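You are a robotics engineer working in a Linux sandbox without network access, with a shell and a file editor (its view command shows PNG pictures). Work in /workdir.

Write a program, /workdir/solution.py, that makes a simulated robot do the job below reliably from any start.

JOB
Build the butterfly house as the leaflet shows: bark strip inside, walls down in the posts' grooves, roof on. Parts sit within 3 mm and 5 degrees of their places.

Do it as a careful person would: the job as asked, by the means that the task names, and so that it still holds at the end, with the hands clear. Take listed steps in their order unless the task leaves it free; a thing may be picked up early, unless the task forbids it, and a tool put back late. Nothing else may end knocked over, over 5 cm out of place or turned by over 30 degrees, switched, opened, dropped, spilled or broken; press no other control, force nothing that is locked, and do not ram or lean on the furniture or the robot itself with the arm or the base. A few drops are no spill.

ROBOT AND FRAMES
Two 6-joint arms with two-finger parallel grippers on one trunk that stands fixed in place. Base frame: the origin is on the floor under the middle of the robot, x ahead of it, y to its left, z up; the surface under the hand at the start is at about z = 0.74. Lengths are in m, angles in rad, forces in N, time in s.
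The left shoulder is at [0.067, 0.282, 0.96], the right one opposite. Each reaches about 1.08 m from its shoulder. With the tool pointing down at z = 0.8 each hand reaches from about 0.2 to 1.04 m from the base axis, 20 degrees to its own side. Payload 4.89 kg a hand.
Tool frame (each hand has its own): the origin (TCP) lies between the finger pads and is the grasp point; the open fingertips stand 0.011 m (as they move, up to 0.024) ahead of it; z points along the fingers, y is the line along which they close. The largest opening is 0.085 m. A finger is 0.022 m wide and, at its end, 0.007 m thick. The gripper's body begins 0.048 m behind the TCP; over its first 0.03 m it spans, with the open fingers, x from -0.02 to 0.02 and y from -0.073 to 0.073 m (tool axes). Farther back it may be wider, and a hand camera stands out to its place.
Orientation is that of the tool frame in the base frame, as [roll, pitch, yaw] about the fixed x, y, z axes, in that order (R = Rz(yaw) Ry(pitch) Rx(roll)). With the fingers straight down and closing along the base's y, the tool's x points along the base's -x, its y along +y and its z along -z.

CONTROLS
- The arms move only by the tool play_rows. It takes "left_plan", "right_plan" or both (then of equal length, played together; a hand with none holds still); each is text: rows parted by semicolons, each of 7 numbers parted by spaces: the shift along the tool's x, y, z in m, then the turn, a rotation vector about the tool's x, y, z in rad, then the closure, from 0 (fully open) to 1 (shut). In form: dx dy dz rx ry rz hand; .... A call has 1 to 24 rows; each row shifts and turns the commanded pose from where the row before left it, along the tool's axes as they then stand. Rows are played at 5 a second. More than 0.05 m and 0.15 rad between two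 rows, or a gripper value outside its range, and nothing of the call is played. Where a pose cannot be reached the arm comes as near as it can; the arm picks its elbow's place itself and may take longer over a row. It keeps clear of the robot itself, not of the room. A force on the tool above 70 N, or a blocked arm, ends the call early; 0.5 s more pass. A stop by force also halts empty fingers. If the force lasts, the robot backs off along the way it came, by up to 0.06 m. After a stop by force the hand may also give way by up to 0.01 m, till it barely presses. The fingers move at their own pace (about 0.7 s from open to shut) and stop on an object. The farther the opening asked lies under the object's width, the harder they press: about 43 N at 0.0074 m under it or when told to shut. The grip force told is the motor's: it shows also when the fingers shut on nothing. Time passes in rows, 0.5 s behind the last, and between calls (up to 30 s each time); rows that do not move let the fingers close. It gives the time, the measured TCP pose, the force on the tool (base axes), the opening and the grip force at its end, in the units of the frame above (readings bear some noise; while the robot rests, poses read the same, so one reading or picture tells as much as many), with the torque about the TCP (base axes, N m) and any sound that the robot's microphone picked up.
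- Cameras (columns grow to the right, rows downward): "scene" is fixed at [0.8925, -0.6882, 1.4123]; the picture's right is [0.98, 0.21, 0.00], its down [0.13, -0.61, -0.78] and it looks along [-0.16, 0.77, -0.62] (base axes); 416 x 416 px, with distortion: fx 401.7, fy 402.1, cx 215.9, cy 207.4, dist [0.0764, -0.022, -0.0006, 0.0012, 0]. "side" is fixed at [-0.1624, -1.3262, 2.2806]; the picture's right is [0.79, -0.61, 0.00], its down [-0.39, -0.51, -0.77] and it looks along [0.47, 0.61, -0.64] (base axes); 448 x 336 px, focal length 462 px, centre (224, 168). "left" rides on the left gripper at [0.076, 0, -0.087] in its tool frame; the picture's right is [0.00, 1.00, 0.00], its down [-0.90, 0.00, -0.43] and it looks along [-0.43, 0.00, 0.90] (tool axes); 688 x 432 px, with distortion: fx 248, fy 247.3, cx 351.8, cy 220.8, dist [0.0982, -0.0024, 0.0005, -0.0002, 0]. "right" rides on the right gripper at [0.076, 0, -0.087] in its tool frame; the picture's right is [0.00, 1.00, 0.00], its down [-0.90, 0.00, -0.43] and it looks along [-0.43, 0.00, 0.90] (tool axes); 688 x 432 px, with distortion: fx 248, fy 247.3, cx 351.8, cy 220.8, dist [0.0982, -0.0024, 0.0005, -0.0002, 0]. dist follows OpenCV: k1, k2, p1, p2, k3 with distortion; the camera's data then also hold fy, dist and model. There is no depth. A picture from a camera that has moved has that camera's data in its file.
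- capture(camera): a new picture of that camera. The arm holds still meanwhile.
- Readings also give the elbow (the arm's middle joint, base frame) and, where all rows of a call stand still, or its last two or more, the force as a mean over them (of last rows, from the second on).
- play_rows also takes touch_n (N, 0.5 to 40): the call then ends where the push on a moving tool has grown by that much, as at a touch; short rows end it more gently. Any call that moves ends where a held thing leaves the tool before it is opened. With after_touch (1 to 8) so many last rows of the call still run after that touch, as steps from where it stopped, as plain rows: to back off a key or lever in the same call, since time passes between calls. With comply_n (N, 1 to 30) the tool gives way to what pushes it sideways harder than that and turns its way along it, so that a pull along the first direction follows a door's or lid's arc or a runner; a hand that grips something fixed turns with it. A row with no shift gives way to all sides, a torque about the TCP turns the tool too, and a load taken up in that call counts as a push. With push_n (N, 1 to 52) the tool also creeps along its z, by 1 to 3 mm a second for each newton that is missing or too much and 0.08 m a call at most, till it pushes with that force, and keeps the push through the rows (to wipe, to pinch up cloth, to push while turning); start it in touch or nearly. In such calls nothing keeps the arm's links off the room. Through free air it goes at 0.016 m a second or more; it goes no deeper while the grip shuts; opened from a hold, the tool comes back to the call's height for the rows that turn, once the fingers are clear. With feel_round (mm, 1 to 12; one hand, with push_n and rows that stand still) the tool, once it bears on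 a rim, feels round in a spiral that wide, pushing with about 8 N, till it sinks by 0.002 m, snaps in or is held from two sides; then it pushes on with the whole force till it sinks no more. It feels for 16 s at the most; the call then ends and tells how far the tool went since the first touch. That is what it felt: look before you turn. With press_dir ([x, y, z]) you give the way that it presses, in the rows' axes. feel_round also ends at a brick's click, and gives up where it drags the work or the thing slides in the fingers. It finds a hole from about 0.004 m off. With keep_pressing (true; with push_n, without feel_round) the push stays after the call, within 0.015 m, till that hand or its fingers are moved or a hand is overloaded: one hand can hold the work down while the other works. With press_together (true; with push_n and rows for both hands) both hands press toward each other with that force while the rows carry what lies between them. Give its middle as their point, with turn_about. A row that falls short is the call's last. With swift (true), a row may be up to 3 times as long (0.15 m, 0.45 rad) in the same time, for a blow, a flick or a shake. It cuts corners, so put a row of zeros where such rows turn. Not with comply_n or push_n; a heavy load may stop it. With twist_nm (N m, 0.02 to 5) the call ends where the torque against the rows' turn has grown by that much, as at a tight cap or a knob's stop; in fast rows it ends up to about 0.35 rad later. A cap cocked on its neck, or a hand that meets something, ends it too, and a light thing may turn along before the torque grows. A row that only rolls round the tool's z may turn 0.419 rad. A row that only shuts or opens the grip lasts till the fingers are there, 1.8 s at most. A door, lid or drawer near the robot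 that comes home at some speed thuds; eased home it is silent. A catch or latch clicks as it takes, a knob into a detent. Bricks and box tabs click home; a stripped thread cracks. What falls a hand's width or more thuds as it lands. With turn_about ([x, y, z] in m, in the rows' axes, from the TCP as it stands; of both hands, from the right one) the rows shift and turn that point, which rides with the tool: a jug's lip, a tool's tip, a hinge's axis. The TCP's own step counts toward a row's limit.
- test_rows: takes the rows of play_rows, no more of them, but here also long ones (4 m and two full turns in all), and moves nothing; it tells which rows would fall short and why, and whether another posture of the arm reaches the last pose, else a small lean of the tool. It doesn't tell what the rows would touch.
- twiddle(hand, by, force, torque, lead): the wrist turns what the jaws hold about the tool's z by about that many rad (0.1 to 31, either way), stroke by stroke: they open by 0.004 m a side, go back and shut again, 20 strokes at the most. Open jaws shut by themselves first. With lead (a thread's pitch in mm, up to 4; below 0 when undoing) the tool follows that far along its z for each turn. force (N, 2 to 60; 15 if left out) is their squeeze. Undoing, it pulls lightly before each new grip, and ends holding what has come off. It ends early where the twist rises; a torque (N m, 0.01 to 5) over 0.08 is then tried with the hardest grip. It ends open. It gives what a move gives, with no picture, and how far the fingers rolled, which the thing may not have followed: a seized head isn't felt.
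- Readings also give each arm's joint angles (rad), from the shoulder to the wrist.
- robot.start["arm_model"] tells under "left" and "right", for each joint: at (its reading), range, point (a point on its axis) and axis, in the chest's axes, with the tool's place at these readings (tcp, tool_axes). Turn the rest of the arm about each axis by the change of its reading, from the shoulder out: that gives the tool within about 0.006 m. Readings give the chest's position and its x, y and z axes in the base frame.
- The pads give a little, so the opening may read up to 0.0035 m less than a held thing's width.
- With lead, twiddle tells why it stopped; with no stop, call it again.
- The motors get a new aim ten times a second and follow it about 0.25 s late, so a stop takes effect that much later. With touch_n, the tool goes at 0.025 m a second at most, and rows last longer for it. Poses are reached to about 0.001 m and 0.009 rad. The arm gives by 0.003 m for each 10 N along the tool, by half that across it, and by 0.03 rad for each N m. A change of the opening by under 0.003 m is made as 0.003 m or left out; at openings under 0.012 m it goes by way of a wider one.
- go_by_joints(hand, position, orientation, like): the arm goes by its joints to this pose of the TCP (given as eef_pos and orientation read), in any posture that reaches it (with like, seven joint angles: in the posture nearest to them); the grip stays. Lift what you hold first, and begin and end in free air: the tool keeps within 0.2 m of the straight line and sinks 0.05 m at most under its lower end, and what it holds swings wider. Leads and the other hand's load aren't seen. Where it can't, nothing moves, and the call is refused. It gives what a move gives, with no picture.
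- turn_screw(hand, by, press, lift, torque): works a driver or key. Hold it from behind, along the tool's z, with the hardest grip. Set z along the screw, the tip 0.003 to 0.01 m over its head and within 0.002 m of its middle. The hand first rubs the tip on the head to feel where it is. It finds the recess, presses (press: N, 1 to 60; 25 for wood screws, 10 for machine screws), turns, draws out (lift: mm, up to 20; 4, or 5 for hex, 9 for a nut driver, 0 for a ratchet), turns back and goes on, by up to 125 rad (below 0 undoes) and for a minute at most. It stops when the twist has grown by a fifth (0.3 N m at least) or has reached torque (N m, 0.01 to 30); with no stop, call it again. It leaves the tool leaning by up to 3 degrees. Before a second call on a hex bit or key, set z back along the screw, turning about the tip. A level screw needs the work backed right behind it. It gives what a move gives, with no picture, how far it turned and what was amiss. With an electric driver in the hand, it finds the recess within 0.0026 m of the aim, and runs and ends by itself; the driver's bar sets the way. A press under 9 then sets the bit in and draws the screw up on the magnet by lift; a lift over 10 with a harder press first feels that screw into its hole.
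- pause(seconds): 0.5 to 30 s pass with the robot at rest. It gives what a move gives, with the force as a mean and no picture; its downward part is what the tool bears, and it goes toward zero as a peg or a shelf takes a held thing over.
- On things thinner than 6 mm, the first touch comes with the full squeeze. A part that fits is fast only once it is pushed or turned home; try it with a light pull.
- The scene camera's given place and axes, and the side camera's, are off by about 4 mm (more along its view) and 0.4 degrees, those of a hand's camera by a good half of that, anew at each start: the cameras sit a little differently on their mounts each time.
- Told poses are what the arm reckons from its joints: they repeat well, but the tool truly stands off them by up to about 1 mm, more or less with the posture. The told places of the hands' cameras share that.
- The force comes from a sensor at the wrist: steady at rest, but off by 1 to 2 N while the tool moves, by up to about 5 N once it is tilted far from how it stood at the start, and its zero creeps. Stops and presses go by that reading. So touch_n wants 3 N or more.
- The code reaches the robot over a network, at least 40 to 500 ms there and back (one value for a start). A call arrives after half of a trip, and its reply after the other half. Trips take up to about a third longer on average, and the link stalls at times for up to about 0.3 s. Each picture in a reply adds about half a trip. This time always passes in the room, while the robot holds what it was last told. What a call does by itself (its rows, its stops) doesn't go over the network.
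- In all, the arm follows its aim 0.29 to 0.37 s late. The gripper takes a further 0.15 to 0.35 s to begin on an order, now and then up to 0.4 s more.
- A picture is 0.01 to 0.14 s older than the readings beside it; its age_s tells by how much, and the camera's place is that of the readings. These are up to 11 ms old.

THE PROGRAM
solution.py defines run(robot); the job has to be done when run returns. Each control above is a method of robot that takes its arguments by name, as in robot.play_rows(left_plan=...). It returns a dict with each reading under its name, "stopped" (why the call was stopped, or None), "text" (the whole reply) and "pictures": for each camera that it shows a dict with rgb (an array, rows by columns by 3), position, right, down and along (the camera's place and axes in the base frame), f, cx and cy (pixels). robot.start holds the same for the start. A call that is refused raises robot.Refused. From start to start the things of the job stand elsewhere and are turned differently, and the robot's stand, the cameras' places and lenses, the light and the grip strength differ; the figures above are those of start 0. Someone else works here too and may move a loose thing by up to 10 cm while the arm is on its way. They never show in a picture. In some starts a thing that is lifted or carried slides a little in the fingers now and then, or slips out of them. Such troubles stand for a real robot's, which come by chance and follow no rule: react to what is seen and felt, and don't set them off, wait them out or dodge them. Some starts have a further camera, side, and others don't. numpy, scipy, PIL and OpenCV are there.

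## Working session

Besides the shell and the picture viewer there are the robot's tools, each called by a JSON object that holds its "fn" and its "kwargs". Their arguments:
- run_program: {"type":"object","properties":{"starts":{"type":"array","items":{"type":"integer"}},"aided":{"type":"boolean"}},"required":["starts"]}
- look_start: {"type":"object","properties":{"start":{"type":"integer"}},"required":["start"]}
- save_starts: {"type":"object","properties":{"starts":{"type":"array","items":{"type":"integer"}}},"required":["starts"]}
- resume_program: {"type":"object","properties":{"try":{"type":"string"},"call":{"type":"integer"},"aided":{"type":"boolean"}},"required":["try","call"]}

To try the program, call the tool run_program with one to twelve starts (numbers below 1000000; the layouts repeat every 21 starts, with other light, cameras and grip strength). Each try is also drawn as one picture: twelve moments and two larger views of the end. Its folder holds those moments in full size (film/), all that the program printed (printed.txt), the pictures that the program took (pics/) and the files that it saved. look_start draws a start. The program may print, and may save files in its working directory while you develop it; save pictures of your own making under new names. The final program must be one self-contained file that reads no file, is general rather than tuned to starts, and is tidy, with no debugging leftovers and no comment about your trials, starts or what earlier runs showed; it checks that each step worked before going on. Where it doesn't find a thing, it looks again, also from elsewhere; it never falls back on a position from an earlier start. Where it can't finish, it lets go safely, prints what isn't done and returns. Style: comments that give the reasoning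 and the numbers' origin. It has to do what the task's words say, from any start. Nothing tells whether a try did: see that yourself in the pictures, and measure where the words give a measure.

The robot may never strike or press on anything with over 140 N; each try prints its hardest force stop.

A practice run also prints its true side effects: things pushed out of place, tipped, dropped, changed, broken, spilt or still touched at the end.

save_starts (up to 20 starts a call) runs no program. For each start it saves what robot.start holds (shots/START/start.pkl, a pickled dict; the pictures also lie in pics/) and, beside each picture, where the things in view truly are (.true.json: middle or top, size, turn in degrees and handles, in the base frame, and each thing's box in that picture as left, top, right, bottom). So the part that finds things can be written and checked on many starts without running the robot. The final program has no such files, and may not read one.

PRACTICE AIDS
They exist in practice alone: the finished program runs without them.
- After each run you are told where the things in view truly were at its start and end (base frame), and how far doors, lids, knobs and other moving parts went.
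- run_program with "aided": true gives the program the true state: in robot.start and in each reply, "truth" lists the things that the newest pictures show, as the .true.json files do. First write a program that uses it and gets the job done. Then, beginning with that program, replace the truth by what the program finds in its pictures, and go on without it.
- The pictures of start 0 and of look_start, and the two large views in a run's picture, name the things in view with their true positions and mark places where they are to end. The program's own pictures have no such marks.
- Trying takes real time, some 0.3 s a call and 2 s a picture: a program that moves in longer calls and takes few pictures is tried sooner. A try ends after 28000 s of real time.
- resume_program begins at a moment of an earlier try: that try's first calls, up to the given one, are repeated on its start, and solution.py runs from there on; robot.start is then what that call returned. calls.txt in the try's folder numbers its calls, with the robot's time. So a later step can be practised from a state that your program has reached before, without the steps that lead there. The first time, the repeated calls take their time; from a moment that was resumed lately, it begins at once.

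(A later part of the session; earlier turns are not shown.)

```bash
cd /workdir; cat src/g_job.py; cat dev/data.py dev/fallen.py dev/ed.py dev/show.py dev/par.sh dev/dropset.py
```

```text
# ----------------------------------------------------------------------------- the job

SEEN = 0.42  # share of a part's edges to be found: a part gives over 0.5, a wrong place under 0.4
ON_TABLE = (3 * MM, 3 * MM, 0.7 * MM, 0, 0, 3 * DEG)  # in z it is the arm's own error
ROUGH = (6 * MM, 6 * MM, 0, 0, 0, 10 * DEG)           # how far off a search by colour is
# Survey poses of the left hand (x, y, z, turn, slant), mirrored for the right one. The
# three turns at one place are what tells the camera's seat on its mount.
SURVEY = [(0.72, 0.45, 1.10, 0, 12), (0.75, 0.08, 1.10, 0, 12),
          (0.80, 0.22, 1.02, 100, 0), (0.80, 0.22, 1.02, -10, 0), (0.80, 0.22, 1.02, -120, 0)]
PARKED = (0.45, 0.55, 1.08, 17, 0)


def station(arm, x, y, z, about, slant):
    side = np.sign(arm.linkage.shoulder[1])
    return shift(x, y * side, z) @ turn(z=about * side * DEG) @ turn(y=-slant * DEG) @ HAND_DOWN


def apart(kind, a, b):
    """Distance of the middles and least angle between two poses of a part."""
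    middle = kind.solids.poses[0, :3, 3]
    return (np.linalg.norm(apply(a, middle) - apply(b, middle)),
            min(np.linalg.norm(untwist(inv(a @ spin) @ b)[3:]) for spin in kind.turns))


class Job:
    def __init__(self, robot):
        self.arms = [Arm(robot, 'left'), Arm(robot, 'right')]
        self.board = Part('floor board', BOARD, 'orange')
        self.post_holder = Part('post holder', POST_HOLDER, 'tan')
        self.wall_holder = Part('wall holder', WALL_HOLDER, 'tan')
        self.bark = Part('bark strip', BARK, 'brown')
        self.posts = [Part(f'post {n}', POST, 'white') for n in range(1, 5)]
        self.blue = Part('blue wall', WALL, 'blue')
        self.greens = [Part(f'green wall {n}', WALL, 'green') for n in (1, 2)]
        self.yellow = Part('yellow wall', WALL, 'yellow')
        self.roof = Part('roof', ROOF, 'red')
        self.parts = [self.bark, *self.posts, self.blue, *self.greens, self.yellow, self.roof]

    def things(self, *without):
        everything = [self.board, self.post_holder, self.wall_holder, *self.parts]
        return [thing for thing in everything if thing.pose is not None and thing not in without]

    def house(self):
        return [self.board] + [part for part in self.parts if part.seat is not None]

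    # -- moving about

    def travel(self, arm, goal):
        load = arm.part.kind.solids.at(inv(arm.grip.pose)) if arm.part else None
        route = Planner(arm.linkage, self.things(arm.part)).route(arm.aim, goal, arm.opening, load)
        if route is None:
            raise Trouble(f'the {arm.side} hand has no free way')
        if not arm.glide(route):
            raise Trouble(f'the {arm.side} hand was stopped on its way')

    def park(self, arm):
        if np.linalg.norm(arm.pose[:3, 3] - station(arm, *PARKED)[:3, 3]) > 0.02:
            self.travel(arm, station(arm, *PARKED))

    def clear_for(self, arm):
        for other in self.arms:
            if other is not arm:
                self.park(other)

    # -- looking

    def tour(self, stations):
        pictures = []
        for arm in self.arms:
            self.clear_for(arm)
            for place in stations:
                self.travel(arm, station(arm, *place))
                pictures.append(arm.picture())
        return pictures

    def find(self, pictures, parts, lift=0.0):
        """Search for these parts, all alike, standing this high over the table."""
        kind = parts[0].kind
        middle, half = kind.solids.poses[0, 2, 3] + lift, kind.solids.halves[0]
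        heights = middle + half[2] * (np.linspace(-0.2, 0.9, 4) if half[2] > 0.03 else np.array([0.8]))
        spins = range(0, 180, 30) if kind is BARK else [0]  # colour tells little of so small a footprint's turn
        found = []
        for score, x, y, yaw in search(pictures, parts[0].colour, 2 * half[:2], heights, count=len(parts) + 1):
            trials = [Part('', kind, parts[0].colour, shift(x, y, TABLE_Z + lift) @ turn(z=yaw + spin * DEG))
                      for spin in spins]
            supports = [fit(pictures, [trial], self.things(*parts), ROUGH) for trial in trials]
            note('%s %.2f %.2f' % (parts[0].name[:7], score, max(supports)))
            found.append((score + max(supports), trials[np.argmax(supports)].pose))
        for part, (score, pose) in zip(parts, sorted(found, key=lambda f: -f[0])):
            part.pose = pose

    def find_posts(self, pictures):
        """White on grey is too faint for the search, but the holder tells where they stand."""
        options = []
        for spin in POST_HOLDER.turns:
            for post, place in zip(self.posts, POSTS_IN_HOLDER):
                post.pose = self.post_holder.pose @ spin @ place
            support = 0
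            for post in self.posts:
                turn_to_marks(pictures, post, self.things())
                support += fit(pictures, [post], self.things(), (1 * MM, 1 * MM, 0, 0, 0, 1 * DEG))
            options.append((support, [post.pose for post in self.posts]))
        for post, pose in zip(self.posts, max(options, key=lambda option: option[0])[1]):
            post.pose = pose

    def survey(self):
        pictures = self.tour(SURVEY)
        for flat in (self.board, self.roof, self.post_holder, self.wall_holder):
            self.find(pictures, [flat])
        calibrate(pictures, self.things(), self.things())
        self.find(pictures, [self.bark])
        for walls in ([self.blue], self.greens, [self.yellow]):
            self.find(pictures, walls, WALL_SLOT_HEIGHT)
        self.find_posts(pictures)
        turn_to_marks(pictures, self.board, self.things())
        calibrate(pictures, self.things(), self.things())

    def see_house(self, picture):
        house = self.house()
        before = [part.pose for part in house]
        support = fit([picture], house, self.things(), ON_TABLE)
        note('house', support, before[0], self.board.pose)
        if support < SEEN:
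            for part, pose in zip(house, before):
                part.pose = pose
            raise Trouble('the house is not where it was')

    def see_held(self, arm, picture):
        """Measure how the part lies in the fingers. The pads fix it sideways; in their plane it
        may have slid down, or have swung as well. Such fits have to be clearly the better ones."""
        part, before = arm.part, arm.part.pose
        swivel = (3 if part.kind is ROOF else 0.5) * DEG  # a round knob can turn between the pads
        sideways = arm.pose[:3, 1]
        down = unit(sideways[2] * sideways - UP)
        frame = shift(*arm.pose[:3, 3])
        frame[:3, :3] = np.column_stack([np.cross(sideways, down), sideways, down])
        results = []
        for slide, across, along, swing, handicap in (
                (0, 0.7, 0.7, 0.5, 0), *((slide, 0.7, 3, 0.7, 0.02) for slide in (4, 9, 14, 19)),
                (0, 4, 4, 4, 0.08), (8, 4, 4, 4, 0.08)):
            part.pose = shift(*slide * MM * down) @ before
            spread = (across * MM, 0.7 * MM, along * MM, 0.4 * DEG, swing * DEG, swivel)
            results.append((fit([picture], [part], self.things(), spread, frame) - handicap, part.pose))
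        support, part.pose = max(results, key=lambda result: result[0])
        note('held', support, frame, part.pose @ inv(before) @ frame)
        if support < SEEN:
            part.pose = before
        arm.grip.pose = inv(part.pose) @ arm.pose

    # -- taking and letting go

    def take(self, plan):
        """Look at the part from close by, grip it and lift it free."""
        arm, part, grip = plan.arm, plan.part, plan.grip
        self.clear_for(arm)
        self.travel(arm, part.pose @ grip.pose @ shift(z=-STAND_OFF))
        picture, before = arm.picture(), part.pose
        support = fit([picture], [part], self.things(), (3 * MM, 3 * MM, 0.5 * MM, 0.3 * DEG, 0.3 * DEG, 3 * DEG))
        note('part', support, before, part.pose)
        if support < SEEN:
            part.pose = before
            raise Trouble(f'the {part.name} is not where it was')
        tool = part.pose @ grip.pose
        arm.set_jaws(grip.opening)
        if not arm.follow(between(arm.aim, tool @ shift(z=-0.04), 0.02) + between(tool @ shift(z=-0.04), tool, 0.01), GUARD_N):
            raise Trouble(f'the hand met something on its way to the {part.name}')
        tool = arm.pose
        arm.set_jaws(0)
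        # The pads centre and square the part; only in their own plane it stays as it stood.
        grip.pose = grip.pose @ twist(untwist(inv(part.pose @ grip.pose) @ tool) * [1, 0, 1, 0, 1, 0])
        arm.part, arm.grip = part, grip
        if not arm.holding():
            raise Trouble(f'the jaws closed to {arm.opening / MM:.0f} mm on the {part.name}')
        if not arm.line(shift(z=part.kind.draw) @ arm.aim, GUARD_N + 8):
            raise Trouble(f'the {part.name} does not come free')

    def let_go(self, arm):
        """Open a little, draw back along the fingers, and open wide for the camera."""
        opening, arm.part = arm.grip.opening, None
        arm.set_jaws(opening)
        arm.line(arm.aim @ shift(z=-STAND_OFF))
        arm.set_jaws(OPEN)

    def set_down(self, plan):
        """Stand the held part on the table."""
        arm = plan.arm
        self.travel(arm, shift(z=0.03) @ plan.spot @ arm.grip.pose)
        self.see_held(arm, arm.picture())
        arm.line(shift(z=0.01) @ plan.spot @ arm.grip.pose, GUARD_N)
        arm.follow(between(arm.aim, shift(z=-0.015) @ arm.aim, 1.5 * MM), TOUCH_N, free=False)
        self.let_go(arm)
        support = fit([arm.picture()], [plan.part], self.things(), ON_TABLE)
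        note('stood', support, plan.spot, plan.part.pose)

    # -- putting in

    def put(self, plan):
        arm, part, entry = plan.arm, plan.part, plan.entry
        self.travel(arm, self.board.pose @ plan.seat @ entry.pose(entry.hover) @ arm.grip.pose)
        for attempt in range(5):
            picture = arm.picture()
            self.see_held(arm, picture)
            self.see_house(picture)
            seat = self.board.pose @ plan.seat
            insertion = Insertion(arm, seat, entry)
            if insertion.run():
                break
            note('again', 0)
            insertion.back_out()
        else:
            raise Trouble(f'the {part.name} does not go in')
        self.let_go(arm)
        picture = arm.picture()
        part.pose = self.board.pose @ plan.seat
        self.see_house(picture)
        part.pose = seat = self.board.pose @ plan.seat
        support = fit([picture], [part], self.things(), (0.7 * MM, 0.7 * MM, 4 * MM, 0.7 * DEG, 0.7 * DEG, 1.5 * DEG))
        note('seated', support, seat, part.pose)
        part.pose, part.seat = seat, plan.seat

    # -- the whole

    def choose(self, now, later, seats):
        """The next move for one of the parts now, such that the rest also find seats in reach."""
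        parts = now + later

        def plan(i, k, others_seated):
            ghosts = [Part('', parts[0].kind, '', self.board.pose @ seat)
                      for n, seat in enumerate(seats) if n != k and others_seated]
            return direct_plan(self.arms, parts[i], seats[k], self.board, self.things(parts[i]) + ghosts)

        pairs = list(itertools.product(range(len(parts)), range(len(seats))))
        plans = {(i, k): plan(i, k, False) for i, k in pairs if i < len(now)}
        afterwards = {(i, k): min(plan(i, k, True).cost, STAGING_COST) for i, k in pairs if len(parts) > 1}
        _, i, k = min((min(plans[i, order[i]].cost, STAGING_COST)
                       + sum(afterwards[j, n] for j, n in enumerate(order) if j != i), i, order[i])
                      for order in itertools.permutations(range(len(seats))) for i in range(len(now)))
        best = plans[i, k]
        if best.cost >= STAGING_COST:
            best = staging_plan(self.arms, parts[i], seats[k], self.board, self.things(parts[i]))
        if np.isinf(best.cost):
            raise Trouble(f'no grip on the {parts[i].name} is in reach')
        return best

    def install(self, parts, seats, later=()):
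        """Put each of these parts into one of the seats; those for later get what is left."""
        while now := [part for part in parts if part.seat is None]:
            taken = [part.seat[:3, 3] for part in self.parts if part.seat is not None]
            free = [seat for seat in seats if not any(np.allclose(seat[:3, 3], place) for place in taken)]
            plan = self.choose(now, list(later), free)
            note(f'\n{plan.part.name} {plan.arm.side} cost {plan.cost:.1f} w {plan.grip.width / MM:.0f} slant '
                 f'{np.arcsin(-plan.grip.pose[2, 0]) / DEG:.0f}' + (' staged' if plan.seat is None else f' {plan.entry.side}'))
            self.take(plan)
            if plan.seat is None:
                self.set_down(plan)
            else:
                self.put(plan)

    def build(self):
        self.survey()
        self.install([self.bark], [BARK_SEAT])
        self.install(self.posts, [corner_seat(k) for k in range(4)])
        self.install([self.blue], [side_seat(0), side_seat(2)], later=[self.yellow])
        self.install(self.greens, [side_seat(1), side_seat(3)])
        self.install([self.yellow], [side_seat(0), side_seat(2)])
        self.install([self.roof], [ROOF_SEAT])
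        for arm in self.arms:
            self.park(arm)


def note(text, support=None, a=None, b=None):
    more = '' if support is None else ' %.2f' % support
    if a is not None:
        more += ' [' + ' '.join('%.1f' % v for v in untwist(inv(a) @ b) / ([MM] * 3 + [DEG] * 3)) + ']'
    NOTE(text + more)


def NOTE(text):
    print(text, end='; ')


def run(robot):
    job = Job(robot)
    try:
        job.build()
    except Trouble as trouble:
        print('Not finished:', trouble)
import sys,glob,pickle,os; sys.path.insert(0,'dev')
from mont import mont
exec(''.join(open(f).read() for f in sorted(glob.glob('src/[a-z]_*.py'))))
KINDS={'bark strip':(BARK,'brown'),'cedar floor board':(BOARD,'orange'),'grooved post':(POST,'white'),'post holder':(POST_HOLDER,'tan'),'wall holder':(WALL_HOLDER,'tan'),'red roof':(ROOF,'red')}
def part_of(t):
    n=t['name']
    if 'panel' in n: k,c=WALL,n.split()[0]
    elif n in KINDS: k,c=KINDS[n]
    else: return None
    return Part(n,k,c,shift(t['centre'][0],t['centre'][1],t['foot_top_z'][0])@turn(z=t['yaw']*DEG))
class FakeRobot:
    def __init__(s,start): s.start=start
def load(run):
    L=pickle.load(open(run+'/log.pkl','rb')); R=FakeRobot(L[0][2]); A={s:Arm(R,s) for s in('left','right')}; pics=[]; TR={}
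    for i,(name,kw,r) in enumerate(L):
        for t in r.get('truth',[]): TR[(t['name'],tuple(t['centre']))]=t
        if name=='capture':
            p=Picture(r['pictures'][kw['camera']],A[kw['camera']]); p.raw=r['pictures'][kw['camera']]['rgb']; p.truth=[q for q in map(part_of,r.get('truth',[])) if q]; p.rawtruth=r.get('truth',[]); p.call=i; pics.append(p)
        elif 'left_eef_pos' in r:
            for a in A.values(): a._read(r)
    return A,pics,[p for p in map(part_of,TR.values()) if p]
RUNS=sorted(glob.glob('runs/01[34]_*'))
np.set_printoptions(suppress=True,precision=2,linewidth=170)
def overlay(pic,parts,things,zoom=4,pad=25,focus=None,size=None):
    trs=[Trace(pic,p,Boxes.joined([t.boxes() for t in things if t is not p]),4) for p in parts]
    px=np.concatenate([t.pixels for t in trs[:focus]]) 
    if not len(px): px=np.array([[344,216.]])
    lo=np.maximum(px.min(0)-pad,0).astype(int); hi=np.minimum(px.max(0)+pad,pic.size).astype(int)
    if size: zoom=size/max(hi-lo)
    im=cv2.resize(pic.raw[lo[1]:hi[1],lo[0]:hi[0],::-1],None,fx=zoom,fy=zoom,interpolation=cv2.INTER_CUBIC)
    for t in trs:
        off,v=matches(t.offsets,t.strengths,np.zeros(len(t.points)),1.0)
        for p,w in zip(t.pixels,v):
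            cv2.circle(im,tuple((((p-lo+0.5)*zoom-0.5)*16).astype(int).tolist()),20,(0,255,0) if w>0.4 else (255,0,255),-1,cv2.LINE_AA,4)
    return im
def err(p,P,turns=None):
    T=[t for t in P if t.kind is p.kind and t.colour==p.colour]
    if not T: return np.zeros(3)
    t=min(T,key=lambda t:np.linalg.norm(t.pose[:2,3]-p.pose[:2,3])); m=360/(turns or len(p.kind.turns))
    return np.r_[(p.pose[:2,3]-t.pose[:2,3])*1000,(untwist(inv(t.pose)@p.pose)[5]/DEG+m/2)%m-m/2]


_LOGS={}
def log(run):
    run=sorted(glob.glob('runs/%s*'%run))[0]
    if run not in _LOGS: _LOGS[run]=pickle.load(open(run+'/log.pkl','rb'))
    return _LOGS[run]
def at(run,call,after=False):
    """The job as it stood at this capture (after: at the next call), and the picture."""
    L=log(run); job=Job(FakeRobot(L[0][2])); n,kw,r=L[call]
    last=next(L[i][2] for i in range(call,-1,-1) if 'left_eef_pos' in L[i][2])
    st=L[min(call+after,len(L)-1)][2].get('state')
    for a in job.arms: a._read(last)
    if st:
        ALL={t.name:t for t in [job.board,job.post_holder,job.wall_holder,*job.parts]}
        for k,(p,s) in st['poses'].items(): ALL[k].pose,ALL[k].seat=p,s
        for a in job.arms:
            a.mount,held,g,a.aim=st['arms'][a.side]; a.part=ALL.get(held); a.grip=g and Grip(*g)
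    p=None
    if n=='capture':
        arm=job.arms[kw['camera']=='right']; p=Picture(r['pictures'][kw['camera']],arm); p.raw=r['pictures'][kw['camera']]['rgb']; p.rawtruth=r.get('truth',[]); p.call=call
    return job,p
def caps(run): return [i for i,l in enumerate(log(run)) if l[0]=='capture']
exec(open('dev/data.py').read())
import time
NAMES={'bark':'bark strip','post':'grooved post','roof':'red roof','blue':'blue wall panel','yell':'yellow wall panel','gree':'green wall panel'}
def scene(r):
    notes=open('runs/'+r+'/notes.txt').read(); c=int(notes.split('\ntour@')[1].split(';')[0])
    C=[i for i in caps(r) if i>c]; job,_=at(r,C[0]); P=[at(r,i)[1] for i in C]
    for p in P: p.arm=job.arms[p.arm.side=='right']
    T={(t['name'],tuple(t['centre'])):t for p in P for t in p.rawtruth}.values()
    lost=[p for p in job.parts if p.pose is None]; out=[]
    for p in lost:
        ts=[t for t in T if t['name']==NAMES[p.name[:4]] and not any(q.pose is not None and q.colour==p.colour and np.linalg.norm(apply(q.pose,q.kind.solids.poses[0,:3,3])[:2]-t['centre'][:2])<0.01 for q in job.parts)]
        if ts:
            t=ts[0]; close=[q for q in P[10:] if np.linalg.norm(q.tool[:2,3]+0.2*q.tool[:2,2]-t['centre'][:2])<0.01]
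            out.append((p,t,close))
    return job,P[:10],out,T
def centre(part,pose): return apply(pose,np.array([0,0,{POST:67.5,BARK:52.5,WALL:59.5,ROOF:38.5}[part.kind]*MM]))
DROPS=[r[5:] for r in sorted(glob.glob('runs/022_*'))]
def sub(f,a,b):
    f='src/'+f if '/' not in f else f
    s=open(f).read(); assert s.count(a)==1,(f,a,s.count(a)); open(f,'w').write(s.replace(a,b))
def cut(f,a,b,new):
    """replace from the start of a up to (not including) b"""
    f='src/'+f if '/' not in f else f
    s=open(f).read(); assert s.count(a)==1,(f,a,s.count(a)); i=s.index(a); j=s.index(b,i+1) if b else len(s); open(f,'w').write(s[:i]+new+s[j:])
import sys
exec(open('dev/data.py').read())
run=sorted(glob.glob('runs/%s*'%sys.argv[1]))[0]; a,b=int(sys.argv[2]),int(sys.argv[3])
L=pickle.load(open(run+'/log.pkl','rb')); key=sys.argv[4] if len(sys.argv)>4 else 'zzz'
last=None
for i in range(1,min(b+1,len(L))):
    n,kw,r=L[i]
    if n=='capture':
        if i<a: continue
        s=kw['camera']; T=shift(*last[s+'_eef_pos']); T[:3,:3]=Rotation.from_euler('xyz',last[s+'_orientation']).as_matrix()
        c=[t for t in r.get('truth',[]) if key in t['name']]; c.sort(key=lambda t:np.linalg.norm(t['centre']-T[:3,3]))
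        print(i,'cap',s,*[(t['centre'],t['yaw'],t.get('tilt'),np.round(apply(inv(T),np.array(t['centre']))*1000,1).tolist()) for t in c[:1]])
    else:
        last=r
        if i<a: continue
        s='left' if 'left_plan' in kw or kw.get('hand')=='left' else 'right'
        print(i,'%.0f'%r['t'],s[0],r[s+'_eef_pos'],r[s+'_wrist_force'],r[s+'_opening'],kw.get('touch_n') or '',len(kw.get(s+'_plan','').split(';')),(r['stopped'] or '').replace('stopped in ','').replace(' hand)',')').replace('the force on the tool changed by as much as was asked; the commanded pose now lies on the row\'s line, as far along as the tool got','touch')[:150],r.get('sound') or '')
#!/bin/bash
export OMP_NUM_THREADS=1 OPENBLAS_NUM_THREADS=1; python $1 0 > tmp/o0 2>&1 & python $1 1 > tmp/o1 2>&1; wait; cat tmp/o0 tmp/o1
def _build(self):
    global DROP
    rnd = np.random.default_rng(int(abs(REC.start['left_eef_pos'][0]) * 1e4))
    self.survey()
    def drop(parts, seats):
        global DROP
        taken = [p.seat[:3, 3] for p in self.parts if p.seat is not None]
        free = [s for s in seats if not any(np.allclose(s[:3, 3], t) for t in taken)]
        parts = [p for p in parts if p.seat is None]
        plan = min((direct_plan(self.arms, p, s, self.board, self.things(p)) for p in parts[:2] for s in free[:2]), key=lambda p: p.cost)
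        if np.isinf(plan.cost): return
        try:
            self.take(plan)
            DROP = lambda arm, rows: int(rnd.integers(0, len(rows) - 4))
            self.travel(plan.arm, self.board.pose @ plan.seat @ plan.entry.pose(plan.entry.hover) @ plan.arm.grip.pose)
        except Trouble as t:
            NOTE(str(t))
        DROP = None
        plan.arm.part = None; plan.part.pose = None
        plan.arm.set_jaws(OPEN)
        dropped.append(plan.part)
    dropped = []
    drop([self.bark], [BARK_SEAT])
    for _ in range(rnd.integers(1, 4)):
        try:
            taken = [p.seat[:3, 3] for p in self.parts if p.seat is not None]
            free = [s for s in map(corner_seat, range(4)) if not any(np.allclose(s[:3, 3], t) for t in taken)]
            plan = self.choose([p for p in self.posts if p.seat is None], [], free)
            if plan.seat is None: break
            self.take(plan); self.put(plan)
        except Trouble as t:
            NOTE(str(t)); plan.arm.part = None; plan.part.pose = None; plan.arm.set_jaws(OPEN); break
    else:
        drop(self.posts, [corner_seat(k) for k in range(4)])
    W = [[self.blue], self.greens, [self.yellow]]
    for i in rnd.permutation(3)[:2]:
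        drop(W[i], [side_seat(k) for k in ((1, 3) if i == 1 else (0, 2))])
    if rnd.random() < 0.6: drop([self.roof], [ROOF_SEAT])
    NOTE('\ntour')
    self.tour(SURVEY)
    T = {}
    for n, kw, r in REC.log[-30:]:
        if n == 'capture':
            for t in r.get('truth', []):
                if t['tilt'] > 8 and t['name'] != 'leaflet': T[t['name']] = t
    for name, t in T.items():
        c = np.array(t['centre']); arm = self.arms[int(c[1] < 0)]
        NOTE('\nlook ' + name)
        try:
            self.clear_for(arm)
            for about in (100, -10, -120):
                for slant in (0, 15, 30):
                    pose = shift(c[0], c[1], TABLE_Z + 0.01) @ turn(y=-slant * DEG) @ shift(z=0.2) @ turn(z=about * np.sign(arm.linkage.shoulder[1]) * DEG) @ HAND_DOWN
                    if arm.linkage.spare(pose) > 0:
                        self.travel(arm, pose); arm.picture(); break
        except Trouble as t:
            NOTE(str(t))
Job.build = _build
```

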